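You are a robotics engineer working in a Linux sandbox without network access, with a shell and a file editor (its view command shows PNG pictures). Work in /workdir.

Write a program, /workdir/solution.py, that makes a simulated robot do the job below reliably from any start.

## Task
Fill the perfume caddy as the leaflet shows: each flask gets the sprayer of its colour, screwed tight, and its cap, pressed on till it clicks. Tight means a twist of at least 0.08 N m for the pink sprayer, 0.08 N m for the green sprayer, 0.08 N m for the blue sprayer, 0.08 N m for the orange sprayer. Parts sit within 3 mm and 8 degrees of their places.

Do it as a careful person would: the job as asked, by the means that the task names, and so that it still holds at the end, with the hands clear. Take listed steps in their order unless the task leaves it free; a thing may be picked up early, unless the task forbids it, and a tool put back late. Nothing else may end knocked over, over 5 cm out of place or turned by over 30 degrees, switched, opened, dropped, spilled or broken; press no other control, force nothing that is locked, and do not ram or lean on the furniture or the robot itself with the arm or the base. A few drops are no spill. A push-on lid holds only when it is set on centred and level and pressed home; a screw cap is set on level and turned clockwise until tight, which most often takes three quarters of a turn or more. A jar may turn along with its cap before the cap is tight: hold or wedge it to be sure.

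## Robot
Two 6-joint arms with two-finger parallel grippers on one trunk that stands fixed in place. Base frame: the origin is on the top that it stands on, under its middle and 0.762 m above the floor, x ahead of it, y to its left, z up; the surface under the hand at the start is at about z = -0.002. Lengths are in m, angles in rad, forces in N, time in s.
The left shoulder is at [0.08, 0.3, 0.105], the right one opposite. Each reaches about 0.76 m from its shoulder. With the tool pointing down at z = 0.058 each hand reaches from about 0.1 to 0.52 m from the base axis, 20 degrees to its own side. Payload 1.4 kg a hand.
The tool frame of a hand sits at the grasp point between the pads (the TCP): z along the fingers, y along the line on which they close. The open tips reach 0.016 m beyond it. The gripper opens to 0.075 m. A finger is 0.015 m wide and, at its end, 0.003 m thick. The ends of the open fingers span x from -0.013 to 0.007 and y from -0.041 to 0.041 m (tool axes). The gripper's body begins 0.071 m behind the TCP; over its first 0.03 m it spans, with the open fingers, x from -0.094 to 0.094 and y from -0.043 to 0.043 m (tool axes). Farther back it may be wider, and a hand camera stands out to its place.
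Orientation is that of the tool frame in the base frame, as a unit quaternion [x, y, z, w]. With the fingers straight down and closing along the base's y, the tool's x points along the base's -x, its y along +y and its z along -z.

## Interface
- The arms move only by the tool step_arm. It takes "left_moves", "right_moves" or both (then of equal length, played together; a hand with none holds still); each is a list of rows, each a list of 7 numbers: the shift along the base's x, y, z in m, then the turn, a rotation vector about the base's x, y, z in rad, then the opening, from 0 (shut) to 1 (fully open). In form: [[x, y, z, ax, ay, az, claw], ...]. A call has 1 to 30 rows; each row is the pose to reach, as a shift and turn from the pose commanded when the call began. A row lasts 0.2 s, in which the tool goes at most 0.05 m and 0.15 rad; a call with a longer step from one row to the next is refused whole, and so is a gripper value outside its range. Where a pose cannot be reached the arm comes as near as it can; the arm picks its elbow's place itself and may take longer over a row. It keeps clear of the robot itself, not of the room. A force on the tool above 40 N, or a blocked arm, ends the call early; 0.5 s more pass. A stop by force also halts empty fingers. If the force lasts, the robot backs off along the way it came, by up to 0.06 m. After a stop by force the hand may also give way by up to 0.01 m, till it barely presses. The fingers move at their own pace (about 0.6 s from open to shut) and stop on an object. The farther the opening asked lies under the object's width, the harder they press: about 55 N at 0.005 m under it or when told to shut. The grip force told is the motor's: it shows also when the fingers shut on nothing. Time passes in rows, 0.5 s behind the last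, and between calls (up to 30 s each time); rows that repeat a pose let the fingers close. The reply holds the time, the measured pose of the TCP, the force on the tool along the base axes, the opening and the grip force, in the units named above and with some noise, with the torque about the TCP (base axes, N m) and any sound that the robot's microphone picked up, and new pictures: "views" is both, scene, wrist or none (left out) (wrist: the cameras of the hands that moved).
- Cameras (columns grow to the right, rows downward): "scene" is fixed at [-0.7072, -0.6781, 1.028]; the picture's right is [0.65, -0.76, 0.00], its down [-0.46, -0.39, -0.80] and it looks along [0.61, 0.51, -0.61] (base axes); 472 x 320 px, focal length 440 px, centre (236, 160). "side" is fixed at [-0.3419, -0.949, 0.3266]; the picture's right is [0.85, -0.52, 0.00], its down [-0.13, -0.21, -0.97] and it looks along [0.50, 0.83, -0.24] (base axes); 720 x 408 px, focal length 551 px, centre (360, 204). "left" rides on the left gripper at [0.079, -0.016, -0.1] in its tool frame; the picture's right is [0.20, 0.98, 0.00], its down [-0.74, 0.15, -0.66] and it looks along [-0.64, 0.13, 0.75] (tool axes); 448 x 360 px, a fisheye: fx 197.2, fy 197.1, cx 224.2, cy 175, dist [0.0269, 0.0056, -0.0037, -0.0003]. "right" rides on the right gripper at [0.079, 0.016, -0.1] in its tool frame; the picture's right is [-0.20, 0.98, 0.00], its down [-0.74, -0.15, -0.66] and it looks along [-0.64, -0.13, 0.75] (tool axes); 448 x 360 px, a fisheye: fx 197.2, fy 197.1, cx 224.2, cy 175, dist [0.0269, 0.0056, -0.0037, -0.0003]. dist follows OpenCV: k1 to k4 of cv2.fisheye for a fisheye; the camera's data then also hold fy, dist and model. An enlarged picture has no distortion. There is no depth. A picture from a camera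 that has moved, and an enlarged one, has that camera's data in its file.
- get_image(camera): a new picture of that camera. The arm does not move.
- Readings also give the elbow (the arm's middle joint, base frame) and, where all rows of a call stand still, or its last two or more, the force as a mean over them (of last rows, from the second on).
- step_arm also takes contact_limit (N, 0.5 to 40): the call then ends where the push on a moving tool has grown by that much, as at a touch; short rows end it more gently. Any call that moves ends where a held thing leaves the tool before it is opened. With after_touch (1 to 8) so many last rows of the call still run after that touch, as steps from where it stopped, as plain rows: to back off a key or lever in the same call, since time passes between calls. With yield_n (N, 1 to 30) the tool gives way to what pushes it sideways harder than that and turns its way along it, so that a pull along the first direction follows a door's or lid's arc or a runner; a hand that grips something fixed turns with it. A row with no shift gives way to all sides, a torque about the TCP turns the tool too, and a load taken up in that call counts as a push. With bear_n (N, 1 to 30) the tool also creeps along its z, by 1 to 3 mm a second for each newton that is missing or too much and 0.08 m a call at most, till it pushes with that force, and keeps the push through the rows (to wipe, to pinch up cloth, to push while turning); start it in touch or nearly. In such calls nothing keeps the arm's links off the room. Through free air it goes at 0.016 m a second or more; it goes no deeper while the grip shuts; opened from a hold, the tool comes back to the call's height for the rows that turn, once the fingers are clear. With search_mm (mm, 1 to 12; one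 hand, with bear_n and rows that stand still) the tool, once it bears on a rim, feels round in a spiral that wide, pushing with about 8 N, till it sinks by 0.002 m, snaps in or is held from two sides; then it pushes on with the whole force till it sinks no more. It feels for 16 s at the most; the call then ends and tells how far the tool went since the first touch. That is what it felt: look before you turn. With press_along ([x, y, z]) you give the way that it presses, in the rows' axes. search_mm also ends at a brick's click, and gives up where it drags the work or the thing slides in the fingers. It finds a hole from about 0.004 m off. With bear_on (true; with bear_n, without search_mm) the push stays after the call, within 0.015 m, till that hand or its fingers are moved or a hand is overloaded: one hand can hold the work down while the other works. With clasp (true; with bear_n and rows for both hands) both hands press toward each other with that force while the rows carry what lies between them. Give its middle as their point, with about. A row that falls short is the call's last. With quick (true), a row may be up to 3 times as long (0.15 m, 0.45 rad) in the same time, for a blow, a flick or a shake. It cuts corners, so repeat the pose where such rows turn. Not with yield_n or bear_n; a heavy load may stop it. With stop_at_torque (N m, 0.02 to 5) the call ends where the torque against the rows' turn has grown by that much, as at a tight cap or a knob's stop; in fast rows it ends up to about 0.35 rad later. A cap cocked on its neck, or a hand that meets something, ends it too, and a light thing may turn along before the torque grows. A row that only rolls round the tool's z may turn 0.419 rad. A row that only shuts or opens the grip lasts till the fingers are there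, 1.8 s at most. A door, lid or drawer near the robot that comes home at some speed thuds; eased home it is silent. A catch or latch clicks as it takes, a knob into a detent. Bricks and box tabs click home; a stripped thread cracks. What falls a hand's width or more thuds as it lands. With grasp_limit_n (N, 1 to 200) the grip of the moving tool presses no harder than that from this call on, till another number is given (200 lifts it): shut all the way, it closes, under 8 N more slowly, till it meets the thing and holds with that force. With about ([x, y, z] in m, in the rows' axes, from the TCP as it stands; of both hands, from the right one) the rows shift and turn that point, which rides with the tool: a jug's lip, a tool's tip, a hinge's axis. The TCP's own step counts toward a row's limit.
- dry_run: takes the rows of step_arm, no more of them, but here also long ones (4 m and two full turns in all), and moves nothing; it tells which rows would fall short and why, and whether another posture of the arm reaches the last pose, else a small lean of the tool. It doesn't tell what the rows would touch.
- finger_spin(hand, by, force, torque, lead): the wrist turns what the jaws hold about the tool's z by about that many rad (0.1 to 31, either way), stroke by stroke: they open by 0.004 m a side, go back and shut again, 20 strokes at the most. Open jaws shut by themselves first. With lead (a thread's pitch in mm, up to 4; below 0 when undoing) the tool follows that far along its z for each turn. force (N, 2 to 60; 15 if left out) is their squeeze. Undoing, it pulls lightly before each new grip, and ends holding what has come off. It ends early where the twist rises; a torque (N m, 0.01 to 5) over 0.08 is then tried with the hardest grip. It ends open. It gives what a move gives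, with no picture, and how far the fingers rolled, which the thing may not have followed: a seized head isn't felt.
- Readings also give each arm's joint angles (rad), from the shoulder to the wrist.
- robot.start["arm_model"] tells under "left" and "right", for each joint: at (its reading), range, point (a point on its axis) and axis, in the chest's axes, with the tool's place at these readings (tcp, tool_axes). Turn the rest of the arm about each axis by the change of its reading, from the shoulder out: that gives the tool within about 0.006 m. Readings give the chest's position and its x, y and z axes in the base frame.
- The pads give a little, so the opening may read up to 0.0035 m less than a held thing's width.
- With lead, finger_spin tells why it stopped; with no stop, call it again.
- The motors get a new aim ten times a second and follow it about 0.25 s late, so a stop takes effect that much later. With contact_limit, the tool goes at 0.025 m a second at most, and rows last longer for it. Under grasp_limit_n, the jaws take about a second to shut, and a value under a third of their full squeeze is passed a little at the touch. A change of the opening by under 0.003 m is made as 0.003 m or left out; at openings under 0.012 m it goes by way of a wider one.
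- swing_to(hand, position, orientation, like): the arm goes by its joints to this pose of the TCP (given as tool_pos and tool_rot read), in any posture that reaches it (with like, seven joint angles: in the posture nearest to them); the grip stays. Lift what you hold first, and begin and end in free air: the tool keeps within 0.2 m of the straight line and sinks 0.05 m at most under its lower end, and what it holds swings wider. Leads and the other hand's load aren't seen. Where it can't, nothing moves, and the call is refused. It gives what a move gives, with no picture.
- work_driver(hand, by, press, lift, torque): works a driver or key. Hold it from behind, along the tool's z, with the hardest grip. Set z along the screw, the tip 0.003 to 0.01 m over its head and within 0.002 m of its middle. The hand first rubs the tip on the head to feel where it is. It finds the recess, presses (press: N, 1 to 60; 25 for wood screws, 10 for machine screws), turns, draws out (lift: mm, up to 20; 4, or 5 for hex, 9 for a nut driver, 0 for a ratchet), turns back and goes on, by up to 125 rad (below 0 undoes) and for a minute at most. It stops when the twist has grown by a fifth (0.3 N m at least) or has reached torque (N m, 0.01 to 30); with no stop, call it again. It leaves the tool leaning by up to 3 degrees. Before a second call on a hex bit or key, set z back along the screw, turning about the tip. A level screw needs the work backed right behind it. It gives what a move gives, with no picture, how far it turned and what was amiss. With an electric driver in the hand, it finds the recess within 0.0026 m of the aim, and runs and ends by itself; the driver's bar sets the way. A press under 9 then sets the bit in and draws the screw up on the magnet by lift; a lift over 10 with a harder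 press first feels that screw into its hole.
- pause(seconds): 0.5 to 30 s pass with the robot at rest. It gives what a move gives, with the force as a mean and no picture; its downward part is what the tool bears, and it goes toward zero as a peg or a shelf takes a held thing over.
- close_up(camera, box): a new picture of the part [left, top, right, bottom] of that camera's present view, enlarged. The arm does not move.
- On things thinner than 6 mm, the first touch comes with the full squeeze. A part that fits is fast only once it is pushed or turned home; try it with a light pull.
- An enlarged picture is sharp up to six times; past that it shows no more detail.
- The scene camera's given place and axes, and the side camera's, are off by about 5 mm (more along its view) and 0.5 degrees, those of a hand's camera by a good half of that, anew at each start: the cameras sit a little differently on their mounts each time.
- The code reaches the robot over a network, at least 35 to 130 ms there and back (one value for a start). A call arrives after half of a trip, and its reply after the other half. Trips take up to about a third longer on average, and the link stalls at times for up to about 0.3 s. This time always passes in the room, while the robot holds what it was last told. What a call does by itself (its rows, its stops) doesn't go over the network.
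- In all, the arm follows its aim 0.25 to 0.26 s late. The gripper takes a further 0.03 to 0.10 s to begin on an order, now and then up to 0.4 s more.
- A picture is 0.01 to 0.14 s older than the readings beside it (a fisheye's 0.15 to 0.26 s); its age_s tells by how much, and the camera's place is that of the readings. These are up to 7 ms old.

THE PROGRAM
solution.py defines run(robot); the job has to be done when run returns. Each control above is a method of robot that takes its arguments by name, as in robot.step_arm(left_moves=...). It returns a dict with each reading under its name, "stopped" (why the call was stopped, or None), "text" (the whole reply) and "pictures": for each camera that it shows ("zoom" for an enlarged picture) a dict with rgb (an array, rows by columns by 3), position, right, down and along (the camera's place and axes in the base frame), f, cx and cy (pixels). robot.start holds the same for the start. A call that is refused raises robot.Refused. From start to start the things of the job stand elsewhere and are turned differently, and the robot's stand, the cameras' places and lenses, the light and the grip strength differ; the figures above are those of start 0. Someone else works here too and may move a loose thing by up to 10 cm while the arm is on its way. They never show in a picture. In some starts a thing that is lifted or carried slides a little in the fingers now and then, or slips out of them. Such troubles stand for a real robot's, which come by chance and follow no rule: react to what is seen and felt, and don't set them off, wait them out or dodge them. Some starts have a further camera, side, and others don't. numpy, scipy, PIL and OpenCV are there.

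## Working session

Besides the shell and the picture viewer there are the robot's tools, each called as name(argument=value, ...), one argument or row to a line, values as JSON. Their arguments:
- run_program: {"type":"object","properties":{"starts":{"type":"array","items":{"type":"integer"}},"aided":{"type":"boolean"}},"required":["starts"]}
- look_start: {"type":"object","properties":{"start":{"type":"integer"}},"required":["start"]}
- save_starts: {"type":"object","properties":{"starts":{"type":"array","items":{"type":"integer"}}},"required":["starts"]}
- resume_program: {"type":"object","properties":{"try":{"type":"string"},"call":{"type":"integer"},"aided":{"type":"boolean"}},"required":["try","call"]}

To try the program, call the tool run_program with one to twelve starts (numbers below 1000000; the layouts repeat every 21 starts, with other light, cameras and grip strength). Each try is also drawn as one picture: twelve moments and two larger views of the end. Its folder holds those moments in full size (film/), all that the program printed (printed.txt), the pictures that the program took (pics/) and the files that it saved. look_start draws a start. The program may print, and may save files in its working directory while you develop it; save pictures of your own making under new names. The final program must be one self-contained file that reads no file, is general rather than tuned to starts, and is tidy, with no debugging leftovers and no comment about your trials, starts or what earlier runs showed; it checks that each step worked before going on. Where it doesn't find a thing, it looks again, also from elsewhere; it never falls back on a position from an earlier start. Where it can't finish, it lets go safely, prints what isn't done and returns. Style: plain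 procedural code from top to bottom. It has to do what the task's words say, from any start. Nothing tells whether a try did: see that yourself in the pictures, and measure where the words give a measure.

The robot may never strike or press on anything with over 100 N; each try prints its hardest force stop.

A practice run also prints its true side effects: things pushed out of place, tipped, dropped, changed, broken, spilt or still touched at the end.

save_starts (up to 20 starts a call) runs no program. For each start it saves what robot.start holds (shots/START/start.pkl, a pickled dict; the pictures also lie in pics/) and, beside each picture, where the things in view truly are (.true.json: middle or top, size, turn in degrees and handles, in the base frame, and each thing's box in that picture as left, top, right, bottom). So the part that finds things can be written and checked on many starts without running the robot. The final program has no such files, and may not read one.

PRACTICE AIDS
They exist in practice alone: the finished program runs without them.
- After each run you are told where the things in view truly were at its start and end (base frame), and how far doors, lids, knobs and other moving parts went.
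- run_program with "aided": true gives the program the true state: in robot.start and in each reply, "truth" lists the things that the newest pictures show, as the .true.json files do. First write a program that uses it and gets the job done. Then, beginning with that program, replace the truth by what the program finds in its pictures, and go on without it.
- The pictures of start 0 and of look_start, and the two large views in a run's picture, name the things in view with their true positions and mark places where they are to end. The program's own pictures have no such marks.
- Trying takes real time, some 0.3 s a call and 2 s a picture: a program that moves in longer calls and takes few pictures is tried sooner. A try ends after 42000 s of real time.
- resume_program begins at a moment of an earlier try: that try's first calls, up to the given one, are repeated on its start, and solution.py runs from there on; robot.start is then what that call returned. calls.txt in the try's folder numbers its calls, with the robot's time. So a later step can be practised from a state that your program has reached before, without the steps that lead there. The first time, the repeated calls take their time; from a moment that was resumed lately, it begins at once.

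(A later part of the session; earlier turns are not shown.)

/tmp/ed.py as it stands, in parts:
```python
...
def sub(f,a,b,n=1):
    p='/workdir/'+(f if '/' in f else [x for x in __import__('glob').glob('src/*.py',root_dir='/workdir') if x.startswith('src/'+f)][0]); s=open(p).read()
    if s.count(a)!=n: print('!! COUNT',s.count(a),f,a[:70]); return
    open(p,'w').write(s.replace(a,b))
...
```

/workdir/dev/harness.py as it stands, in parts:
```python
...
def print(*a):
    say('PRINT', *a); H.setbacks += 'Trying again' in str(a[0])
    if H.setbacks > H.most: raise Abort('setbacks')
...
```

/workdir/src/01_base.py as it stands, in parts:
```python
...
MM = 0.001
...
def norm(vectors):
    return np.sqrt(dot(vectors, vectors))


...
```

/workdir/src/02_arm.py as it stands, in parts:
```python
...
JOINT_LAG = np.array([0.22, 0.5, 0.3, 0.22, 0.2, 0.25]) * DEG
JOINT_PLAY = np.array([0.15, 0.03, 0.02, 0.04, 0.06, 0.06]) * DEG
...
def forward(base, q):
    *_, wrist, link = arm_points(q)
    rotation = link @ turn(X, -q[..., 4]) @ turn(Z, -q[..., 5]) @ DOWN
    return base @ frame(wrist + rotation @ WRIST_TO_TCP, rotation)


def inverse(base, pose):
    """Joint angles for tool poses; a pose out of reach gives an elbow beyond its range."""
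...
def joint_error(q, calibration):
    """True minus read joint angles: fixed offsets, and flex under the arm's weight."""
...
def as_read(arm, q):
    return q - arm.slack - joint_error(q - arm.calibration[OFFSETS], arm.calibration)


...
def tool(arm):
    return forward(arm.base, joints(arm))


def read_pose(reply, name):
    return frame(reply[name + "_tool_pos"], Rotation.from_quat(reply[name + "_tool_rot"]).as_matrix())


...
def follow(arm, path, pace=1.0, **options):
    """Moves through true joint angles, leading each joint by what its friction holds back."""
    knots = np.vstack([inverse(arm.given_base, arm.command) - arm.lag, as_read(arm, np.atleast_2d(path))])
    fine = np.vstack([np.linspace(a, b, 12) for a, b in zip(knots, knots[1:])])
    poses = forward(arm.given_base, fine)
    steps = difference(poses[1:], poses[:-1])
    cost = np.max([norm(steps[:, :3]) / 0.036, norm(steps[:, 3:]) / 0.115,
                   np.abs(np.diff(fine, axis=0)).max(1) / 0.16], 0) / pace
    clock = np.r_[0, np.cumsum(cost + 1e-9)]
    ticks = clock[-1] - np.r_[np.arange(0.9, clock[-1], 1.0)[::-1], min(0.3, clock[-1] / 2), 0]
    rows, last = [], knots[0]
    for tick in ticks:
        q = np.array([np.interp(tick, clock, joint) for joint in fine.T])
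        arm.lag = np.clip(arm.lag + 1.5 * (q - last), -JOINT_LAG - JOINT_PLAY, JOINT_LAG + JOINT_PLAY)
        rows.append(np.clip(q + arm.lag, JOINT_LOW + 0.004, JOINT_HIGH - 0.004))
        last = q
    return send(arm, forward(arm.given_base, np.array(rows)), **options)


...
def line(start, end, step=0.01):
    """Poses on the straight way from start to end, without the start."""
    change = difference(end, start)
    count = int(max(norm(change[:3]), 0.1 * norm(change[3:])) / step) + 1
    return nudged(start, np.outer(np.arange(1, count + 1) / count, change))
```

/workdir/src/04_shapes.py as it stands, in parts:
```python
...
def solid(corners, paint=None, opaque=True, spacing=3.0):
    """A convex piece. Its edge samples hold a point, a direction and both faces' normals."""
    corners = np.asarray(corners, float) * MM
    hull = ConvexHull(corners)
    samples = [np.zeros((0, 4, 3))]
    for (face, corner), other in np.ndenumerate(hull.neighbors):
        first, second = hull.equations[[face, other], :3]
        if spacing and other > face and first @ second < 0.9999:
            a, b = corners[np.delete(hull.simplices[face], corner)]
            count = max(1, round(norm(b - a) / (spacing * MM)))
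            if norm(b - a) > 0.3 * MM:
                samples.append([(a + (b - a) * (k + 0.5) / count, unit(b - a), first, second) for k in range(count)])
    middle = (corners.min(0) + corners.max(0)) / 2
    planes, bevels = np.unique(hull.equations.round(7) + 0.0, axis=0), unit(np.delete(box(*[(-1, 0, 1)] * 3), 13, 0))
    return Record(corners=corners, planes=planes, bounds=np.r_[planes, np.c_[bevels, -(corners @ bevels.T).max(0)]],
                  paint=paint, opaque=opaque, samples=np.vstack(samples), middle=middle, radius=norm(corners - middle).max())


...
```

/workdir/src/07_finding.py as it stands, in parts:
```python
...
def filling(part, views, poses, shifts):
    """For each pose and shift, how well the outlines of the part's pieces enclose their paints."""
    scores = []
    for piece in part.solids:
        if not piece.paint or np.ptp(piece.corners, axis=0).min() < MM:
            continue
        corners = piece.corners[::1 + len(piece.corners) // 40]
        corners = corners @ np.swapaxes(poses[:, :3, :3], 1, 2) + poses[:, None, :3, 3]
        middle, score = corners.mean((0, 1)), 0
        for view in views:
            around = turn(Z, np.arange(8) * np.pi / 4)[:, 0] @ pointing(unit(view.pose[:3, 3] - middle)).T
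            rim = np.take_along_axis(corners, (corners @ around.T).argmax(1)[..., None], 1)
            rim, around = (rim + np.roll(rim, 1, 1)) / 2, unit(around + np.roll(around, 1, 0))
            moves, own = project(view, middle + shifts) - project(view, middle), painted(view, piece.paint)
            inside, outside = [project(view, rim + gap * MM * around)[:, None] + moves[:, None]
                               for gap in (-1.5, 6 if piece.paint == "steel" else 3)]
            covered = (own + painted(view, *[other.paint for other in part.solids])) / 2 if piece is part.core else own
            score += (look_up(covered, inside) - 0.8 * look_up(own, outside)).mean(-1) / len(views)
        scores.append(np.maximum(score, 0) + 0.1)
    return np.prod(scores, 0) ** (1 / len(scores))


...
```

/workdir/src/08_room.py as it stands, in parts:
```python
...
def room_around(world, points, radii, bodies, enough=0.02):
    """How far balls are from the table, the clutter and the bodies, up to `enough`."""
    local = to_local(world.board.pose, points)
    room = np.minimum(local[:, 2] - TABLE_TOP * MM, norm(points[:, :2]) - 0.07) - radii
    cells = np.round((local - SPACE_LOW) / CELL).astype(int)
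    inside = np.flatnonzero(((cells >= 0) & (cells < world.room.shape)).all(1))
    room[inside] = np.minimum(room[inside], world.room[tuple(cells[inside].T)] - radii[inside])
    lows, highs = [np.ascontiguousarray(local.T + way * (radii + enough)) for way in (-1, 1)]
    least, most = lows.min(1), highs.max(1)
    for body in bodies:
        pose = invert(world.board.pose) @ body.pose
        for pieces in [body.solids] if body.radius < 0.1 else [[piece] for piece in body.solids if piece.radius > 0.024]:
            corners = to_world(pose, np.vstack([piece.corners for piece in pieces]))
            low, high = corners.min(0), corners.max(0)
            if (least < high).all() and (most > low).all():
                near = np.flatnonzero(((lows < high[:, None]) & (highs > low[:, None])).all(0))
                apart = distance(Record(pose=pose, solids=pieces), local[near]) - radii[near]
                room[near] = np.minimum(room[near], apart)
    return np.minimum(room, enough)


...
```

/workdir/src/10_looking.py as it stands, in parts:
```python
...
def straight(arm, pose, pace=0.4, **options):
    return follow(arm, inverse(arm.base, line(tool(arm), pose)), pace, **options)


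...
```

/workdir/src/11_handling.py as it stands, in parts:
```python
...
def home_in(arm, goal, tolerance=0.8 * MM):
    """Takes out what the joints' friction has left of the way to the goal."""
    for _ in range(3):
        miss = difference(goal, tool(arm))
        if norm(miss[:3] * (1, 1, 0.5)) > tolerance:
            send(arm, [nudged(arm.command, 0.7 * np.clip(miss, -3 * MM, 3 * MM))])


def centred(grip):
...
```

```bash
cd /workdir && cat dev/e9.py; cat tools/ed.py; cat tools/l.sh tools/ev.sh; ls runs | tail -30; ls dev data | tr '\n' ' '
```

```text
def run(robot):
    robot=Spy(robot); w=restore(robot,'019_start6',601); p=w.parts[6]
    def tr(tag):
        robot.get_image(camera=arm.name); _print(tag,rig(tool(arm)[:3,3]).round(),'F',arm.force.round(),'M',round(arm.torque[2]*100),'w %.0f'%(arm.width*1e3),true(p.name)[9:],true('orange sprayer')[9:30])
    def withdraw_(a): raise Abort()
    global withdraw,SQUEEZE
    withdraw=withdraw_; SQUEEZE=200; HOLDS['sprayer']=[(-2,0,2,21.8,0)]
    locate(w,p)
    try: take(w,p)
    except Abort: pass
    arm=[a for a in w.arms if a.held][0]; tr(arm.name); grip=arm.grip; base=p.pose; arm.held=None
    hole=to_world(w.board.pose,np.r_[-112,105,0]*MM); d=-unit((hole-base[:3,3])*(1,1,0)); a0=0
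    #A=np.arange(-.8,.81,.1); _print(clearance(w,arm,inverse(arm.base,base@frame(rotation=turn(Z,A))@invert(grip)),hand_balls(arm,.03),others_than(w,p))*1e3)
    for k in range(24):
        a1=-.08+.4*(-1)**k; here=shifted(base,d*min(k*.5,6)*MM)
        qs=inverse(arm.base,here@frame(rotation=turn(Z,np.linspace(a0,a1,8)))@invert(grip)); a0=a1
        s=follow(arm,[pressing(arm,q,3*d+4*Z,here[:3,3]) for q in qs],.7)
        if k%2==1: tr(k)
        if (tool(arm)@grip)[2,3]>base[2,3]+.009: tr('free'); return
        set_opening(arm,.032); straight(arm,forward(arm.base,qs[-1])); home_in(arm,forward(arm.base,qs[-1])); send(arm,[arm.command]*2,0)
    set_opening(arm,.032); tr('end')
import sys
def sub(f,a,b,n=1):
    p='/workdir/'+(f if '/' in f else [x for x in __import__('glob').glob('src/*.py',root_dir='/workdir') if x.startswith('src/'+f)][0]); s=open(p).read()
    if s.count(a)!=n: print('!! COUNT',s.count(a),f,a[:70]); return
    open(p,'w').write(s.replace(a,b))
def func(f,name,new):
    import re
    p='/workdir/'+[x for x in __import__('glob').glob('src/*.py',root_dir='/workdir') if x.startswith('src/'+f)][0]; s=open(p).read()
    m=re.search(r'^def %s\(.*?(?=^\S|\Z)'%name,s[:],re.S|re.M)
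    m=re.compile(r'^def %s\(.*?\n(?=\n\n\S|\Z)'%name,re.S|re.M).search(s)
    if not m: print('!! NO FUNC',name); return
    new=new.strip('\n')
    open(p,'w').write(s[:m.start()]+new+'\n'+s[m.end():] if new else s[:m.start()-2]+s[m.end():])
#!/bin/bash
d=/workdir/runs/${1:-$(ls /workdir/runs | tail -1)}; echo $d; sed -E 's/^ *([0-9]+) +[0-9.]+ /\1 /; s/ +/ /g; s/\[ /[/g; s/ \]/]/g; s/\. / /g; s/\.\]/]/g' $d/log.txt | cut -c1-${W:-220}
#!/bin/bash
cd /workdir/runs; for d in $1_start*; do echo "== $d"; W=${W:-190} ../tools/l.sh $d | grep -E 'SETBACK|MOVED|CRASH|ABORT|FAILED|lower False|!!|inspect .* False|NOTE' | grep -v "torque grew\|None heard: snap$" | head -${N:-12}; done
010_start1
011_start2
011_start6
012_start6
013_start6
014_start6
015_start6
016_start0
016_start12
016_start15
016_start2
016_start4
016_start5
016_start6
016_start9
017_start0
019_start0
019_start15
019_start2
019_start4
019_start6
019_start9
020_start6
021_start6
022_start6
023_start6
024_start6
025_start6
026_start6
027_start6
data: c0.pkl c1.pkl c10.pkl c11.pkl c12.pkl c13.pkl c14.pkl c15.pkl c16.pkl c18.pkl c19.pkl c2.pkl c21.pkl c22.pkl c24.pkl c26.pkl c3.pkl c4.pkl c5.pkl c6.pkl c7.pkl c8.pkl c9.pkl caddy.pkl ch0.pkl ch1.pkl ch10.pkl ch11.pkl ch12.pkl ch13.pkl ch14.pkl ch15.pkl ch16.pkl ch18.pkl ch19.pkl ch2.pkl ch3.pkl ch4.pkl ch5.pkl ch6.pkl ch7.pkl ch8.pkl ch9.pkl col.pkl f0.pkl f1.pkl f10.pkl f11.pkl f12.pkl f13.pkl f14.pkl f15.pkl f16.pkl f18.pkl f19.pkl f2.pkl f21.pkl f22.pkl f24.pkl f26.pkl f3.pkl f4.pkl f5.pkl f6.pkl f7.pkl f8.pkl f9.pkl g0.pkl g1.pkl g10.pkl g11.pkl g12.pkl g13.pkl g14.pkl g15.pkl g16.pkl g18.pkl g19.pkl g2.pkl g3.pkl g4.pkl g5.pkl g6.pkl g7.pkl g8.pkl g9.pkl m0.pkl m1.pkl m10.pkl m11.pkl m12.pkl m13.pkl m14.pkl m15.pkl m16.pkl m18.pkl m19.pkl m2.pkl m21.pkl m22.pkl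 m24.pkl m26.pkl m3.pkl m4.pkl m5.pkl m6.pkl m7.pkl m8.pkl m9.pkl p0.pkl p1.pkl p10.pkl p11.pkl p12.pkl p13.pkl p14.pkl p15.pkl p16.pkl p18.pkl p19.pkl p2.pkl p3.pkl p4.pkl p5.pkl p6.pkl p7.pkl p8.pkl p9.pkl s0.pkl s1.pkl s10.pkl s11.pkl s12.pkl s13.pkl s14.pkl s15.pkl s16.pkl s18.pkl s19.pkl s2.pkl s21.pkl s22.pkl s24.pkl s26.pkl s3.pkl s4.pkl s5.pkl s6.pkl s7.pkl s8.pkl s9.pkl w0.pkl w1.pkl w10.pkl w11.pkl w12.pkl w13.pkl w14.pkl w15.pkl w16.pkl w18.pkl w19.pkl w2.pkl w3.pkl w4.pkl w5.pkl w6.pkl w7.pkl w8.pkl w9.pkl  dev: ba_off.py ba_off2.py cal1.py cal2.py cal3.py cal4.py cam.py colstats.py e5.py e6.py e7.py e8.py e9.py exp1.py exp2.py exp3.py exp4.py find1.py fit3.py fit_off.py fit_off2.py fitparts.py hard.py harness.py kin.py lamp.py lib.py main1.py plan1.py pv.py rigdims.py survey_collect.py survey_collect2.py tomo.py tr.py 
```

```bash
cd /workdir && cat dev/lib.py dev/plan1.py; ls shots; cat shots/0/pics/*scene*.true.json | head -c 3000; du -sh runs data; df -h . | tail -1
```

```text
import glob,pickle,sys,time,os
try: os.remove("/tmp/m.png")
except OSError: pass
sys.path.insert(0,'/workdir/tools'); from mont import mont
for _f in sorted(glob.glob('/workdir/src/*.py')): exec(compile(open(_f).read(),_f,'exec'))
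np.set_printoptions(suppress=True,precision=2,linewidth=200)
STARTS=eval(os.environ.get("ST","[s for s in range(20) if s!=17]"))
def load(s):
    D=pickle.load(open(f'/workdir/data/s{s}.pkl','rb'))
    robot=Record(start=D['start'])
    arms={n:make_arm(robot,n) for n in('left','right')}
    views=[]
    for d in D['views']:
        a=arms[d['arm']]; a.driven=d['q']; a.width=d['width']
        v=make_view(a,d['lens']); v.tag=d['tag']; v.q=d['q']; v.stop=(d['arm'],d['stop']); v.other=d['other']; views.append(v)
    return arms,views,D['truth']
def loadc(s,key='c'):
    arms,views,T=load(s); C=pickle.load(open(f'/workdir/data/{key}{s}.pkl','rb')); ids=list(dict.fromkeys(v.stop for v in views))
    for v in views: v.pose=C['P'][ids.index(v.stop)]
    for k,a in enumerate(arms.values()):
        if key=='f': a.mount=nudged(C['mount'][k],C['x'][14*k+6:14*k+12])
        else: set_calibration(a,C['cal'][k])
    return arms,views,T
def draw(v,bodies,others=(),scale=1,crop=None):
    im=cv2.resize((255*(v.rgb[...,::-1]/255.)**.75).astype(np.uint8),None,fx=scale,fy=scale,interpolation=cv2.INTER_CUBIC)
    for b in bodies:
        e=outline(v,b,others)
        for u in (project(v,e.points)+.5)*scale-.5: cv2.circle(im,tuple((u*8).round().astype(int)),7,(0,255,255),-1,cv2.LINE_AA,3)
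    if crop is not None:
        u=project(v,to_world(bodies[0].pose,bodies[0].corners))*scale; lo=np.clip(u.min(0)-crop,0,np.array(im.shape[1::-1])-9).astype(int); hi=np.maximum(u.max(0)+crop,lo+8).astype(int); im=im[lo[1]:hi[1],lo[0]:hi[0]]
    return im
def kind_of(n): return n.split()[-1]
def truth_pose(t):
    k=kind_of(t['name']); R=turn(Z,t['yaw']*DEG)
    if k=='caddy': return frame([*t['centre'][:2],np.mean([t["foot_top_z"][0]+.028,t["centre"][2]+.0105,t["foot_top_z"][1]-.007])],R)
    return frame(t['centre'],R)
def local_edges(views,body,reach,others=()):
    e=gather_edges(views,body,reach,others)
    if e is None: return None
    e.points=to_local(body.pose,e.points); e.across=e.across@body.pose[:3,:3]; return e
def cat_edges(L):
    L=[vars(e) for e in L if e is not None]; return Record(**{k:np.concatenate([e[k] for e in L]) for k in L[0]})
def sub_edges(e,m): return Record(**{k:v[m] for k,v in vars(e).items()})
def extents(body,E,tols=(1.5,1,.7,.5,.4,.3,.3,.3)):
    own=np.repeat(np.arange(len(body.solids)),[len(p.samples) for p in body.solids])[E.index]
    for k,p in enumerate(body.solids):
        e=sub_edges(E,own==k)
        if len(e.points)<10: continue
        half=np.ptp(p.corners,axis=0)/2; J=np.c_[e.across,e.across*(e.points-p.middle)/half*(half>.0003)]; x=np.zeros(6)
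        for tol in np.repeat(tols,3):
            o,m=nearest_edges(e,J@x,tol*MM); w=J.T*m/edge_noise(e)**2; x=np.linalg.solve(w@J+np.eye(6)*1e6,w@o)
        print(k,p.paint,len(o),'merit %.2f'%m.mean(),'mid',(p.middle+x[:3])*1000,'half',(half+x[3:])*1000,'z',(p.middle[2]+x[2]+np.r_[-1,1]*(half[2]+x[5]))*1000)
def tomo(items,rr,zz,square=False,res=.1,span=8):
    """items: (view,pose). Edge energy over (r,z) in mm."""
    R=np.arange(*rr,res)*MM; H=np.arange(*zz,res)*MM; acc=np.zeros((len(H),len(R))); G=grid(H,R)
    for v,pose in items:
        im=cv2.GaussianBlur(np.log(v.rgb.astype(np.float32)+15),(0,0),1.0); eye=to_local(pose,v.pose[:3,3])
        for k in range(24):
            a=(k//6*90 if square else k*15)*DEG; u=np.r_[np.cos(a),np.sin(a),0]; t=np.cross(Z,u)
            p=u*R.mean()+Z*H.mean()+(t*(k%6-2.5)/2.5*span*MM if square else 0); ac=unit(np.cross(t,eye-p))
            if not in_picture(v,to_world(pose,p)) or abs(unit(eye-p)@t)>.9: continue
            ss=np.arange(-400,401)*.1*MM; pts=to_world(pose,p+ss[:,None]*ac); pr=look_up(im,project(v,pts))
            g=norm(ndimage.gaussian_filter1d(pr,1,axis=0,order=1)); g=g*((g>np.roll(g,1))&(g>=np.roll(g,-1)))*in_picture(v,pts); g=ndimage.gaussian_filter1d(g**2/(g**2+.025**2),1.2)
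            acc+=np.interp((G[...,1]-R.mean())*(ac@u)+(G[...,0]-H.mean())*ac[2],ss,g)
    acc=acc-.7*cv2.GaussianBlur(acc,(0,0),6); im=(np.clip(acc/np.percentile(acc,99.9),0,1)*255).astype(np.uint8)[::-1]
    pk=(acc==ndimage.maximum_filter(acc,9))&(acc>.3*acc.max()); print([(round(float(r)*1000,1),round(float(z)*1000,1),round(float(w/acc.max()),1)) for w,(z,r) in sorted(zip(acc[pk],G[pk].tolist()),reverse=True)[:8]])
    return cv2.applyColorMap(im,cv2.COLORMAP_INFERNO)
SOL=dict(flask=flask_solids,sprayer=sprayer_solids,cap=cap_solids,funnel=funnel_solids,dropper=dropper_solids)
def loadg(s):
    arms,views,T=loadc(s,'g'); G=pickle.load(open(f'/workdir/data/g{s}.pkl','rb'))
    rig=make_body('caddy',caddy_solids()+board_solids(),G['rig'])
    ref={n:G['f2g']@p for n,p in pickle.load(open(f'/workdir/data/p{s}.pkl','rb')).items()}
    for t in T.values(): t['at']=to_world(G['t2g'],t['centre'])
    return Record(arms=arms,views=views,T=T,rig=rig,ref=ref,t2g=G['t2g'],start=arms['left'].robot.start)
def loadw(s):
    D=loadg(s); D.wide=[v for v in D.views if v.tag=='wide']; D.sv=[v for v in D.views if v.tag in('wide','tile')]
    for a in D.arms.values(): learn_light(a,D.wide,D.rig)
    D.board=make_body('board',board_solids(),D.rig.pose); D.caddy=make_body('caddy',caddy_solids(),D.rig.pose); D.arms=list(D.arms.values()); D.shunned=make_body('shunned',shunned_solids(),D.rig.pose); D.arms[0].other,D.arms[1].other=D.arms[::-1]
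    D.chest=make_body('chest',chest_solids(),pickle.load(open(f'/workdir/data/ch{s}.pkl','rb'))); return D
def show_paints(v):
    im=np.zeros(v.rgb.shape,np.uint8)
    for p,c in dict(ground=(70,40,40),black=(90,90,0),steel=(140,140,140),white=(255,255,255),gold=(0,255,255),orange=(0,128,255),pink=(180,100,255),green=(0,200,0),blue=(255,80,0)).items(): im[painted(v,p)>0]=c
    return im*v.clear[...,None]
def short(n): w=n.split(); return (w[0]+' ' if w[0] in COLOURS else '')+w[-1]
def all_parts(): return [make_part(k,c) for k in('flask','sprayer','cap') for c in COLOURS]+[make_part('funnel'),make_part('dropper')]
def perr(p,ref):
    a=np.arccos(np.clip(p.pose[:3,2]@ref[:3,2],-1,1))/DEG
    if p.kind=='flask': a=max(a,abs(wrap(heading((invert(ref)@p.pose)[:3,0]),np.pi/2))/DEG)
    return norm(p.pose[:3,3]-ref[:3,3])*1000,a

def loadp(s,ref=True):
    D=loadw(s); W=pickle.load(open(f'/workdir/data/w{s}.pkl','rb')); D.parts=all_parts(); D.ref={short(n):p for n,p in D.ref.items()}
    for p in D.parts: p.pose=(D.ref if ref else W['parts'])[p.name]
    note_clutter(D,{'ground':W['ground'],None:W['n']}); return D
def plan_view(D,sc=1.0,spheres=()):
    im=np.full((int(520*sc),int(1040*sc),3),30,np.uint8)
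    def px(p): l=to_local(D.board.pose,p)/MM; return (np.stack([l[...,0]+620,320-l[...,1]],-1)*sc).astype(np.int32)
    for i,j in np.argwhere(D.clutter[...,0]): cv2.circle(im,px(to_world(D.board.pose,SPACE_LOW+CELL*np.r_[i,j,0])).tolist(),int(3*sc),(0,0,int(40+12*D.clutter[i,j].sum())),-1)
    C=dict(pink=(180,100,255),green=(0,200,0),blue=(255,120,0),orange=(0,128,255),gold=(0,220,220))
    for b in others_than(D):
        for p in b.solids: cv2.polylines(im,[cv2.convexHull(px(to_world(b.pose,p.corners)))],True,C.get(p.paint,(190,190,190)),1,cv2.LINE_AA)
    for c,r in spheres: cv2.circle(im,px(c).tolist(),int(r*1000*sc),(255,255,0),1)
    return im
exec(open('/workdir/dev/lib.py').read())
for s in STARTS:
    D=loadp(s); o=[]; t=time.time(); D.arms[0].other,D.arms[1].other=D.arms[::-1]
    for p in D.parts:
        txt=''
        for it in range(3):
            k=choose_pick(D,p); a=k.arm; a.grip=invert(k.tool)@p.pose; w,sp=seating(D,a,p,a.grip[None],k.width)
            c=clearance(D,a,inverse(a.base,shifted(k.tool,2*MM*Z+k.way*np.linspace(0,1,12)[:,None])),hand_balls(a,k.width+.005),others_than(D,p)).min()
            txt+=' %s%.0f w%.0f c%.0f sk%.0f p%.0f/%.0f'%(a.name[0],k.worth,k.width*1e3,c*1e3,k.values[4]/DEG,pitch_in_hand(k.tool,p.pose)/DEG,w[0])
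            if w[0]>DETOUR-3: break
            a.held=p; a.width=k.width; p.upright=p.pose[2,2]>.8 and p.kind!='sprayer'; so=choose_stopover(D,a); a.held=None; p.pose=so.pose; txt+=' >%.0f'%so.worth
        if it or k.worth<-12: o.append(p.name+txt)
        p.pose=seat(D,p)
    print(s,'%.0fs'%(time.time()-t),' | '.join(o).replace('sprayer','s'),flush=True)
0
1
10
11
12
13
14
15
16
18
19
2
3
4
5
6
7
8
9
{"time_s": 0.0, "things": [{"name": "pink scent flask", "centre": [0.311, 0.293, 0.038], "size": [0.028, 0.028, 0.068], "yaw": 40.0, "tilt": 0, "foot_top_z": [0.004, 0.072], "box": [207, 139, 215, 153]}, {"name": "green scent flask", "centre": [0.28, 0.167, 0.038], "size": [0.028, 0.028, 0.068], "yaw": -23.0, "tilt": 0, "foot_top_z": [0.004, 0.072], "box": [225, 155, 235, 171]}, {"name": "blue scent flask", "centre": [0.432, -0.437, 0.038], "size": [0.028, 0.028, 0.068], "yaw": -158.0, "tilt": 0, "foot_top_z": [0.004, 0.072], "box": [395, 208, 408, 225]}, {"name": "orange scent flask", "centre": [0.262, -0.395, 0.038], "size": [0.028, 0.028, 0.068], "yaw": -132.0, "tilt": 0, "foot_top_z": [0.004, 0.072], "box": [358, 229, 372, 248]}, {"name": "little funnel", "centre": [0.457, -0.231, 0.019], "size": [0.033, 0.033, 0.036], "yaw": 124.0, "tilt": 15, "foot_top_z": [-0.004, 0.043], "box": [342, 183, 352, 195]}, {"name": "dropper", "centre": [0.278, -0.338, 0.03], "size": [0.017, 0.017, 0.053], "yaw": -47.0, "tilt": 0, "foot_top_z": [0.004, 0.057], "box": [348, 221, 354, 235]}, {"name": "pink sprayer", "centre": [0.262, 0.29, 0.014], "size": [0.022, 0.021, 0.076], "yaw": -156.0, "tilt": 90, "foot_top_z": [0.004, 0.025], "box": [193, 153, 212, 159]}, {"name": "pink flask cap", "centre": [0.406, 0.298, 0.017], "size": [0.025, 0.024, 0.028], "yaw": 74.0, "tilt": 0, "foot_top_z":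 [0.004, 0.031], "box": [223, 135, 229, 144]}, {"name": "green sprayer", "centre": [0.239, 0.214, 0.014], "size": [0.022, 0.021, 0.076], "yaw": -109.0, "tilt": 90, "foot_top_z": [0.004, 0.025], "box": [204, 164, 223, 172]}, {"name": "green flask cap", "centre": [0.431, 0.239, 0.017], "size": [0.025, 0.024, 0.028], "yaw": -92.0, "tilt": 0, "foot_top_z": [0.004, 0.031]}, {"name": "blue sprayer", "centre": [0.395, -0.09, 0.014], "size": [0.022, 0.021, 0.076], "yaw": 123.0, "tilt": 90, "foot_top_z": [0.004, 0.025], "box": [301, 174, 307, 188]}, {"name": "blue flask cap", "centre": [0.318, -0.383, 0.017], "size": [0.025, 0.024, 0.028], "yaw": -69.0, "tilt": 0, "foot_top_z": [0.004, 0.031], "box": [365, 225, 374, 236]}, {"name": "orange sprayer", "centre": [0.373, -0.046, 0.014], "size": [0.022, 0.021, 0.076], "yaw": -178.0, "tilt": 90, "foot_top_z": [0.004, 0.025], "box": [281, 173, 300, 184]}, {"name": "orange flask cap", "centre": [0.254, -0.454, 0.017], "size": [0.025, 0.024, 0.028], "yaw": -147.0, "tilt": 0, "foot_top_z": [0.004, 0.031], "box": [376, 248, 386, 260]}, {"name": "lipstick stand", "centre": [0.55, -0.256, 0.013], "size": [0.032, 0.098, 0.03], "yaw": 91.0, "tilt": 0, "foot_top_z": [-0.002, 0.028], "box": [356, 169, 377, 192]}, {"name": "perfume caddy", "centre": [0.299, -0.155, 0.021], "size": [0.295, 0.086, 0.035], "yaw": -89.0, "tilt": 0, "foot_top_z": [0.004, 0.039], "box": [263, 176, 351, 231]}]}5.7G	runs
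70M	data
/dev/vda        252G  7.3G   74G   9% /
```

```bash
cd /workdir && ls runs/019_start6 | grep -v '^[cv][0-9]' ; for d in runs/01[69]_start*; do echo == $d; grep -h MOVED $d/log.txt | sed -E 's/ +/ /g' | cut -c1-170 | head -6; done; grep -h "caddy" runs/019_start6/log.txt | grep MOVED | head
```

```text
calls.txt
film
film.png
log.txt
pics
printed.txt
solution.py
== runs/016_start0
== runs/016_start12
== runs/016_start15
== runs/016_start2
== runs/016_start4
== runs/016_start5
== runs/016_start6
== runs/016_start9
== runs/019_start0
 290 329.7 MOVED orange cap since 289 [297.9 -51.8 -14.5] tilt 0 -> TRUE@290 [268. -2.1 -14.5] tilt 0 yaw -151.0
== runs/019_start15
== runs/019_start2
 799 1188.8 MOVED pink cap since 798 [-340.9 -38.9 -14.5] tilt 0 -> TRUE@799 [-314.1 32.2 -14.5] tilt 0 yaw -109.0
== runs/019_start4
 412 510.7 MOVED pink sprayer since 411 [-116. -0.7 35.5] tilt 1 -> TRUE@412 [-118. -1.8 33.5] tilt 1 yaw -81.0
== runs/019_start6
 393 468.8 MOVED pink sprayer since 392 [-116. -1.6 34.5] tilt 3 -> TRUE@393 [-117. 1.4 33.5] tilt 0 yaw -72.0
 402 483.0 MOVED pink sprayer since 401 [-116. -1.6 33.5] tilt 3 -> TRUE@402 [-117. 1.4 32.5] tilt 0 yaw -162.0
 420 511.7 MOVED pink sprayer since 419 [-116. -1.6 32.5] tilt 3 -> TRUE@420 [-117. 1.4 31.5] tilt 0 yaw 18.0
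 551 703.5 MOVED green sprayer since 550 [-55. -0.3 34.5] tilt 2 -> TRUE@551 [-57. -2.3 34.5] tilt 3 yaw -79.0
 561 720.9 MOVED green sprayer since 560 [-57. 0.7 32.5] tilt 0 -> TRUE@561 [-54. -0.4 33.5] tilt 3 yaw -155.0
 562 727.5 MOVED green sprayer since 561 [-54. -0.4 33.5] tilt 3 -> TRUE@562 [-58. -1.3 32.5] tilt 3 yaw 52.0
== runs/019_start9
1107 1350.8     MOVED perfume caddy since 1085 [ -1.    0.  -10.5] tilt 0 -> TRUE@1107 [ -4.1  -8.  -10.5] tilt 0 yaw -88.0
```

View /workdir/start0/pics/000_side.png

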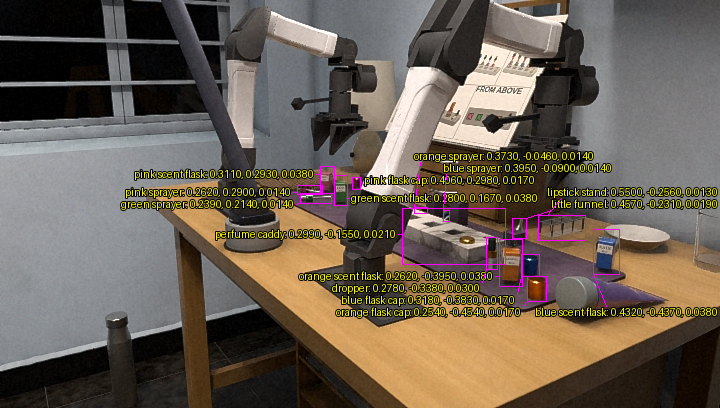

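```bash
cd /workdir && W=200 tools/l.sh 019_start9 | awk '$1>=1080 && $1<=1135' | cut -c1-190
```

```text
1081 look right trim [0.4 0.4 0.2][0.1 -0.1 0.1] 0.71/662
1081 mouth [0 -8.2]
1081 inspect orange cap True 0.60 [62.8 0.3 67] tilt 0.1 head 60 mid [62.8 0.3 67.2] TRUE@1081 [63 -0.3 67.5] tilt 0 yaw 7.0
1082 path right 2 0.2s
1087 look right trim [-0.1 0.1 -0.6][-0 0.2 0] 0.71/536
1088 straight r [64.3 1.6 101] miss [2 -0.8 -2.2][-0.5 0.4 -0.6] F [3.5 -0.1 2.4] w 2.0
1091 home_in [-0.8 -0.4 0.1][-0.2 0.2 -0.6]
1091 press 6.0 F [3.9 -0.2 1.9] [-0.8 -0.4 3.1][-0.2 0.2 -0.6]
1092 press 10.0 F [-1.2 -0.2 5.8] [0.4 -1.9 -1.6][-0.8 0.3 -0.6]
1093 press 14.0 F [-1.3 -0.7 10] [0.5 -2.1 -2][-0.9 0.4 -0.6]
1094 !! step_arm None heard: snap
1096 straight r [65.5 1.2 115.2] miss [1.3 -0.6 -1.6][-0.3 0.3 -0.7] F [-5.2 -1.4 -3.7] w 2.0
1096 DONE orange cap
1096 CHECKPOINT funnel
1096 path right 2 0.3s
1101 look right trim [-0.3 -0.1 -0][-0.1 -0.1 -0] 0.75/221
1101 path right 2 0.3s
1106 look right trim [-0 -0.1 1][0.1 -0.1 0] 0.70/360
1106 inspect funnel True 0.59 [-3.2 103.2 -10.1] tilt 0.3 head 90 mid [-3.2 103.2 -10.1] TRUE@1106 [-2.9 103.1 -10.5] tilt 0 yaw 93.0
1106 pick right worth -3 w6 h15 d5 lean 25 skew -1 slant 25 pitch 24
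1107 path right 2 0.6s
1112 look right trim [-1 -0.3 -0.1][0 0.1 0] 0.73/344
1112 refine take funnel 0.44 [-0 -0.1 0][-0 0 -0]
1113 straight r [11.2 102.5 33.6] miss [1.2 1.2 -0.2][-0.2 0.5 -0.3] F [0.8 -0.4 1.5] w 15.8
1114 straight r [2.2 102.8 15.3] miss [1.7 0.8 1.2][-0.1 0.5 -0.3] F [-1.7 0.1 1.3] w 15.8
1117 home_in [-1.9 1 -2.9][-0 0.7 -0.1]
1119 straight r [32.1 101.6 78.4] miss [0.2 0.6 -1.7][-0 0.7 -0.3] F [-0.5 0.1 -1.8] w 5.0
1119 took funnel w 5.0 grip [-5.3 0 21.7] pitch 24.5 side -0.0
1119 path right 2 0.4s
1124 look right trim [-0.5 0.9 0.1][0 -0 0.1] 0.69/235
1124 check_grip w 5.0 grip [-5.3 0.4 21.3] pitch 24.7 side -0.2 like 0.60 mid [118.6 -17.3 36.5] TRUE@1124 [118.6 -18.4 36.5] tilt 0 yaw 101.0
1124 refine set_in caddy 0.89 [-0 -0.1 0][-0 -0 -0]
1125 straight r [124.3 -20 51.5] miss [1.2 0.1 0.7][-0.3 0.2 -0.3] F [1 -0.1 1.2] w 5.0
1126 home_in [-0 0 -0.1][-0.3 0.3 -0.5]
1127 straight r [124.3 -20 37.5] miss [1.2 -0.3 2][-0.3 0.4 -0.9] F [0.9 -1 4.1] w 5.0
1127 lower True [1.2 -0.3 -0][-0.3 0.4 -0.9]
1129 straight r [124.3 -20 69.5] miss [-0.1 -0.3 -1][-0.2 0.6 -0.4] F [3.2 -1.5 -0.7] w 15.8
1129 path right 2 0.2s
1134 look right trim [-0 0.6 -0.3][-0 -0 0] 0.71/412
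```

```bash
cd /workdir && W=200 tools/l.sh 019_start9 | awk '$1>=1136' | cut -c1-190; sed -n '1104,1110p' runs/019_start9/calls.txt | cut -c1-200; tail -5 runs/019_start9/printed.txt; W=200 tools/l.sh 019_start9 | grep -E "inspect (pink|orange) (cap|flask|sprayer)" | tail -8
```

```text
1138 look right trim [0.7 0.3 0.3][-0 -0.1 0] 0.72/290
1138 inspect funnel True 0.59 [120.3 -19.4 18.1] tilt 0.2 head 98 mid [120.3 -19.4 18.1] TRUE@1138 [120.6 -20.5 17.5] tilt 0 yaw 100.0
1138 DONE funnel
1138 CHECKPOINT dropper
1142 look right trim [0 1.3 0.1][0 -0.1 0.1] 0.69/199
1146 look right trim [0.4 0.1 0.8][0.1 -0.1 -0.1] 0.70/414
1146 inspect dropper True 0.54 [139.6 74.2 -1.4] tilt 0.6 head 95 mid [139.6 74.2 -0.9] TRUE@1146 [140.5 73.2 -1.5] tilt 0 yaw -117.0
1146 pick right worth -2 w17 h3 d6 lean -1 skew 0 slant -6 pitch -1
1147 path right 2 0.3s
1152 look right trim [-0.6 0.3 0][0 0 0.1] 0.69/229
1152 refine take dropper 0.46 [-0.1 -0.1 0][0 0 0]
1153 straight r [138.5 74 29.5] miss [1.7 -0.1 0.5][-0.2 0.4 -0.6] F [-1 0.8 2.9] w 27.1
1154 straight r [140.4 73.8 12.8] miss [1.6 -0 -0.2][-0.2 0.4 -0.6] F [0.1 0.4 1.6] w 27.1
1157 home_in [-0.6 -1.5 -1.9][-0.1 0.6 -0.5]
1159 straight r [134.1 74.5 70.8] miss [0.5 0.3 -1.7][-0.2 0.6 -0.3] F [0.8 -0.7 -1.4] w 15.8
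1159 took dropper w 15.8 grip [2.3 0 11.2] pitch -0.9 side -0.0
1159 path right 2 0.4s
1165 look right trim [-0.4 0.3 -0.4][0.1 0 0.1] 0.71/487
1165 check_grip w 15.8 grip [2.2 0.4 10.5] pitch -0.7 side 0.2 like 0.40 mid [119 25.8 37.6] TRUE@1165 [119.5 24.6 36.5] tilt 0 yaw 18.0
1165 refine set_in caddy 0.67 [0.1 -0 0][-0 -0 0]
1166 straight r [119.4 27.5 42] miss [0.5 1.5 -1.2][-0.1 0.1 -0.3] F [-1.2 -1.1 0.5] w 15.8
1169 home_in [0.6 0.5 -0.9][-0 0.1 -0.4]
1170 straight r [119.4 27.5 31] miss [0.8 0.9 0.5][-0 -0.1 -0.5] F [0.1 0.1 1.7] w 15.8
1171 straight r [119.7 27.3 22] miss [1 1.1 0.7][-0 -0 -0.5] F [-0.6 -1.4 2] w 15.8
1172 straight r [120 27.1 13.8] miss [1.9 1.5 2.2][-0 -0.1 -0.5] F [-0.2 -0.6 3.7] w 15.8
1172 lower True [1.4 1 0.2][-0 -0.1 -0.5]
1174 straight r [119.4 27.5 45.8] miss [0.2 1 -3.3][-0.1 0.2 -0.3] F [-0.9 0 -2.6] w 27.1
1174 path right 2 0.3s
1179 look right trim [-0.1 0.5 -0.1][0 0.1 0.1] 0.70/460
1183 look right trim [0.5 0.1 0.4][0 -0.1 -0] 0.73/215
1183 inspect dropper True 0.55 [119.6 26.1 5.4] tilt 0.1 head -127 mid [119.6 26.1 5.9] TRUE@1183 [119.5 24.6 5.5] tilt 0 yaw 18.0
1183 DONE dropper
1184 PRINT The caddy is filled.
1184 CHECKPOINT end
1104 1651.7 s step_arm
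1105 1651.8 s get_image
1106 1652.0 s close_up
1107 1655.0 s step_arm
1108 1659.0 s step_arm
1109 1663.3 s step_arm
1110 1664.2 s step_arm
setbacks 1 unfinished []
516 inspect pink sprayer True 0.54 [-117.2 -0.1 44.4] tilt 0.3 head 87 mid [-117.2 -0.1 28.4] TRUE@516 [-117 1.4 27.5] tilt 0 yaw -63.0
758 inspect orange sprayer True 0.53 [-112.3 105.2 30] tilt 0.6 head 87 mid [-112.2 105.1 14] TRUE@758 [-111.9 106.3 13.5] tilt 0 yaw -89.0
803 inspect orange sprayer True 0.51 [62.7 0.6 50.3] tilt 0.2 head 170 mid [62.7 0.5 34.3] TRUE@803 [63 -0.3 34.5] tilt 0 yaw -8.0
859 inspect orange sprayer True 0.55 [62.7 0.1 44] tilt 0.1 head 88 mid [62.7 0.1 28] TRUE@859 [63 -0.3 27.5] tilt 0 yaw 169.0
869 inspect pink cap True 0.66 [-436 60 -14.6] tilt 0.8 head -25 mid [-436 60 -14.4] TRUE@869 [-434.8 63.9 -14.5] tilt 0 yaw 75.0
906 inspect pink cap True 0.62 [-117.1 0.2 67.3] tilt 0.2 head 12 mid [-117.1 0.2 67.4] TRUE@906 [-117 1.4 67.5] tilt 0 yaw 104.0
1049 inspect orange cap True 0.70 [238.6 100.4 -14.3] tilt 0.1 head -60 mid [238.6 100.4 -14.2] TRUE@1049 [240 98.1 -14.5] tilt 0 yaw -113.0
1081 inspect orange cap True 0.60 [62.8 0.3 67] tilt 0.1 head 60 mid [62.8 0.3 67.2] TRUE@1081 [63 -0.3 67.5] tilt 0 yaw 7.0
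```

```bash
cd /workdir && cat > /tmp/p1.py <<'EOF'
exec(open('/workdir/tools/ed.py').read())
sub('08',"[[piece] for piece in body.solids if piece.radius > 0.024]","[[piece] for piece in body.solids if not piece.flat]")
sub('04',"""paint=paint, opaque=opaque, samples=np.vstack(samples), middle=middle, radius=norm(corners - middle).max())""",
"""paint=paint, opaque=opaque, flat=np.ptp(corners, axis=0).min() < MM, samples=np.vstack(samples),
                  middle=middle, radius=norm(corners - middle).max())""")
sub('07',"if not piece.paint or np.ptp(piece.corners, axis=0).min() < MM:","if not piece.paint or piece.flat:")
sub('02',"""        arm.lag = np.clip(arm.lag + 1.5 * (q - last), -JOINT_LAG - JOINT_PLAY, JOINT_LAG + JOINT_PLAY)
""","""        most = np.maximum(JOINT_LAG + JOINT_PLAY, np.abs(arm.lag) - 0.2 * np.abs(q - last))
        arm.lag = np.clip(arm.lag + 1.5 * (q - last), -most, most)
""")
sub('02','''def read_pose(reply, name):''','''def aim(arm):
    """The pose at which the tool is meant to be."""
    q = inverse(arm.given_base, arm.command) - arm.lag
    return forward(arm.base, q + arm.slack + joint_error(q, arm.calibration))


def read_pose(reply, name):''')
sub('10',"line(tool(arm), pose)), pace","line(aim(arm), pose)), pace")
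sub('11',"""np.clip(miss, -3 * MM, 3 * MM))])
""","""np.clip(miss, -3 * MM, 3 * MM))])
    arm.lag = inverse(arm.given_base, arm.command) - as_read(arm, inverse(arm.base, goal))
""")
EOF
python3 /tmp/p1.py
for s in 2 4 9 15; do grep -h "home_in" runs/019_start$s/log.txt; done | sed -E 's/.*home_in \[//; s/\]\[/ /; s/\]//' | python3 -c "
import sys,numpy as np
a=np.array([l.split() for l in sys.stdin],float); print(len(a),a.mean(0).round(2),a.std(0).round(2),np.abs(a).max(0))"
W=200 tools/l.sh 019_start4 | grep -B14 -A3 "lower False" | cut -c1-170 | head -60
```

```text
139 [-0.2   0.   -0.79  0.    0.22 -0.17] [0.58 0.56 1.27 0.25 0.3  0.28] [2.4 1.5 5.7 1.  1.1 1. ]
705 took blue sprayer w 21.4 grip [-0.9 -0 8.5] pitch -61.6 side 0.0
705 path left 3 1.5s
711 look left trim [-0.1 -1.1 0.3][-0.1 -0 -0] 0.71/493
715 look right trim [-0.2 0.3 -0.3][0.1 0.1 -0] 0.66/792
715 check_grip w 21.4 grip [-0.3 0.2 8.4] pitch -62.2 side 0.2 like 0.53 mid [4 -2.3 92.3] TRUE@715 [3.1 -1.9 93.5] tilt 0 yaw 55.0
715 refine set_in blue flask 0.41 [0 -0.1 -0][0 -0 -0]
716 straight l [-1.4 -7.6 108.6] miss [-0.1 -1.5 -1][0 0.1 -0.5] F [-0.8 1.4 1] w 21.4
719 home_in [-1.1 0.1 -4.7][0.4 0.2 -0.7]
720 straight l [-1.4 -7.6 97.6] miss [-0.8 -2 -2.5][-0.1 -0 -0.9] F [0.8 -4.3 1.9] w 21.4
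721 straight l [-2 -7.4 88.6] miss [-1.3 -1.7 -2.1][-0.1 -0 -0.9] F [0.3 1.7 0.8] w 21.4
722 straight l [-2.3 -7.1 79.6] miss [-1.2 -2.1 -0.7][-0 -0.1 -0.8] F [-0.3 0.2 2.6] w 21.4
723 straight l [-2.4 -6.9 70.6] miss [-1.4 -1.7 -1.5][0.1 -0 -0.8] F [0.4 -3.5 0.9] w 21.4
724 straight l [-2.4 -6.7 61.6] miss [-1.5 -1.9 -0.1][-0.2 -0.1 -0.8] F [0.1 -0.8 2.7] w 21.4
725 straight l [-2.4 -6.6 52.1] miss [-0.7 -3.7 4.6][-0.6 -0.4 -0.9] F [-0.6 -0.2 4.1] w 21.4
726 lower False [0.4 -3.5 2][-1.4 -0.9 -0.2]
727 straight l [-1.4 -7.6 115.6] miss [0 -1.1 -4.3][-0.3 -0.2 -0.4] F [0.1 2.8 -2.7] w 21.4
732 look left trim [-0.3 -1.1 -0][-0.1 -0 -0.2] 0.72/457
736 look right trim [-0.3 -0.2 -0][0.1 -0 -0] 0.67/642
--
1045 look left trim [0.8 0.3 0.3][0 -0.1 -0] 0.73/41
1045 refine take green cap 0.55 [-0.2 -0.6 -0][0 -0 -0]
1046 straight l [-483.8 -70.6 19] miss [2.7 -1.7 0.1][0.3 -1 -0.6] F [-0.2 0.3 1.6] w 35.5
1047 straight l [-482.1 -71.4 0.9] miss [2.2 -2.3 -0.1][0.1 -0.6 -0.3] F [0.9 1.9 1.1] w 35.5
1049 home_in [0.2 0.4 -0.6][0.2 -0.4 0]
1051 straight l [-487.8 -69 63.7] miss [1.5 -1.1 -2][0.2 -0.5 -0] F [-2.4 -1.5 -1.9] w 24.0
1051 took green cap w 24.0 grip [3.2 0 13.1] pitch -20.6 side -0.0
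1051 path left 2 0.4s
1056 look left trim [0.9 0.5 0.3][-0.1 -0 0.2] 0.69/561
1056 check_grip w 24.0 grip [2.5 0.1 12.4] pitch -20.5 side -0.2 like 0.60 mid [-56.6 2.4 94.1] TRUE@1056 [-57.1 2.2 94.5] tilt 1 yaw 20.0
1056 refine set_in green sprayer 0.47 [0.2 -0.1 0][0 0 -0]
1057 straight l [-58.1 -1.4 98.6] miss [1.4 -2 -3.1][-0.6 0.1 -0.5] F [1.5 -3.9 1.4] w 24.0
1060 home_in [-0.6 0.6 -1.8][0 0.2 -0.5]
1061 straight l [-58.1 -1.4 87.6] miss [0.7 -2.2 4.2][-0.9 -0.1 -0.6] F [3.2 -5.8 6.4] w 24.0
1063 lower False [1.3 -2.9 12.4][-1.9 -0.4 -0.6]
1064 straight l [-58.1 -1.4 105.6] miss [2.5 -1.5 -0.9][-0.9 0.1 -0.5] F [-3.3 6.5 -3.9] w 24.0
1068 look left trim [0 -0 0.1][-0.1 -0 0] 0.69/566
1072 look right trim [0.5 -0.4 0.5][0 -0.2 -0] 0.67/610
```

```bash
cd /workdir && cat > tools/stats.py <<'EOF'
import sys,re,glob,numpy as np,collections
np.set_printoptions(suppress=True,precision=2,linewidth=200)
S=collections.defaultdict(list); num=r'-?\d+\.?\d*'
for f in sum([glob.glob(f'/workdir/runs/{a}_start*/log.txt') for a in sys.argv[1:]],[]):
    took=None
    for l in open(f):
        t=l[12:].strip(); v=[float(x) for x in re.findall(num,t)]; w=t.split()
        if not w: continue
        kind=next((k for k in('flask','sprayer','cap','funnel','dropper','caddy') if k in w),'')
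        if w[0]=='refine': S['support %s %s'%(w[1],kind)].append(v[0]); S['shift %s %s'%(w[1],kind)].append(np.linalg.norm(v[1:4]))
        if w[0]=='took': took=kind,v
        if w[0]=='check_grip' and took:
            S['grip like '+took[0]].append(v[6]); S['grip shift '+took[0]].append(np.linalg.norm(np.subtract(v[1:4],took[1][1:4]))); S['grip pitch '+took[0]].append(abs(v[4]-took[1][4])); took=None
        if w[0]=='look': S['trim'].append(np.linalg.norm(v[:3])); S['look support'].append(v[6]); S['look n'].append(v[7])
        if w[0]=='inspect' and 'True' in w: S['inspect '+kind].append(v[0])
        if w[0]=='home_in': S['home xy'].append(np.linalg.norm(v[:2])); S['home z'].append(v[2])
        if w[0]=='lower': S['lower xy'].append(np.linalg.norm(v[:2]))
for k in sorted(S): print('%-26s %4d'%(k,len(S[k])),np.percentile(S[k],[0,5,50,95,100]))
EOF
python3 tools/stats.py 019
```

```text
grip like cap                19 [0.51 0.52 0.57 0.6  0.63]
grip like dropper             5 [0.4  0.4  0.42 0.43 0.43]
grip like flask              26 [0.32 0.38 0.49 0.55 0.55]
grip like funnel              5 [0.44 0.44 0.52 0.6  0.6 ]
grip like sprayer            30 [0.3  0.4  0.53 0.59 0.6 ]
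grip pitch cap               19 [0.   0.   0.2  0.51 0.6 ]
grip pitch dropper            5 [0.2  0.22 0.4  1.02 1.1 ]
grip pitch flask             26 [0.   0.   0.4  1.35 2.4 ]
grip pitch funnel             5 [0.   0.02 0.2  1.74 2.1 ]
grip pitch sprayer           30 [0.   0.   0.4  1.43 2.2 ]
grip shift cap               19 [0.3  0.3  0.72 1.1  1.24]
grip shift dropper            5 [0.62 0.63 0.7  1.1  1.17]
grip shift flask             26 [0.24 0.32 0.74 1.49 1.84]
grip shift funnel             5 [0.41 0.44 0.62 1.96 2.28]
grip shift sprayer           30 [0.14 0.23 0.66 1.61 2.07]
home xy                     185 [0.   0.2  0.63 1.56 2.44]
home z                      185 [-5.7 -2.9 -0.7  0.9  2.1]
inspect cap                  38 [0.57 0.58 0.62 0.7  0.71]
inspect dropper              10 [0.52 0.52 0.56 0.57 0.57]
inspect flask                50 [0.44 0.45 0.51 0.55 0.56]
inspect funnel               10 [0.49 0.49 0.56 0.59 0.59]
inspect sprayer              88 [0.4  0.48 0.53 0.6  0.62]
look n                      680 [  1.   55.  431.5 753.1 878. ]
look support                680 [0.   0.61 0.71 0.77 0.84]
lower xy                     76 [0.   0.2  0.64 2.19 3.52]
shift screw sprayer          21 [0.1  0.1  0.4  0.71 0.76]
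shift set_in caddy           34 [0.   0.   0.1  0.23 0.3 ]
shift set_in flask           22 [0.   0.1  0.22 0.75 0.99]
shift set_in sprayer         20 [0.   0.13 0.22 0.61 0.63]
shift take cap               19 [0.   0.   0.22 0.52 0.63]
shift take dropper            5 [0.1  0.11 0.22 0.33 0.36]
shift take flask             26 [0.   0.13 0.32 0.8  1.04]
shift take funnel             5 [0.1  0.12 0.41 0.44 0.45]
shift take sprayer           45 [0.   0.1  0.32 0.98 2.25]
support screw sprayer        21 [0.4  0.41 0.44 0.47 0.47]
support set_in caddy         34 [0.59 0.63 0.69 0.77 0.89]
support set_in flask         22 [0.41 0.43 0.48 0.53 0.53]
support set_in sprayer       20 [0.4  0.41 0.45 0.49 0.52]
support take cap             19 [0.53 0.53 0.57 0.66 0.7 ]
support take dropper          5 [0.4  0.4  0.42 0.47 0.47]
support take flask           26 [0.38 0.4  0.45 0.49 0.5 ]
support take funnel           5 [0.44 0.44 0.48 0.56 0.57]
support take sprayer         45 [0.1  0.27 0.53 0.71 0.75]
trim                        680 [0.   0.22 0.73 2.34 6.56]
```

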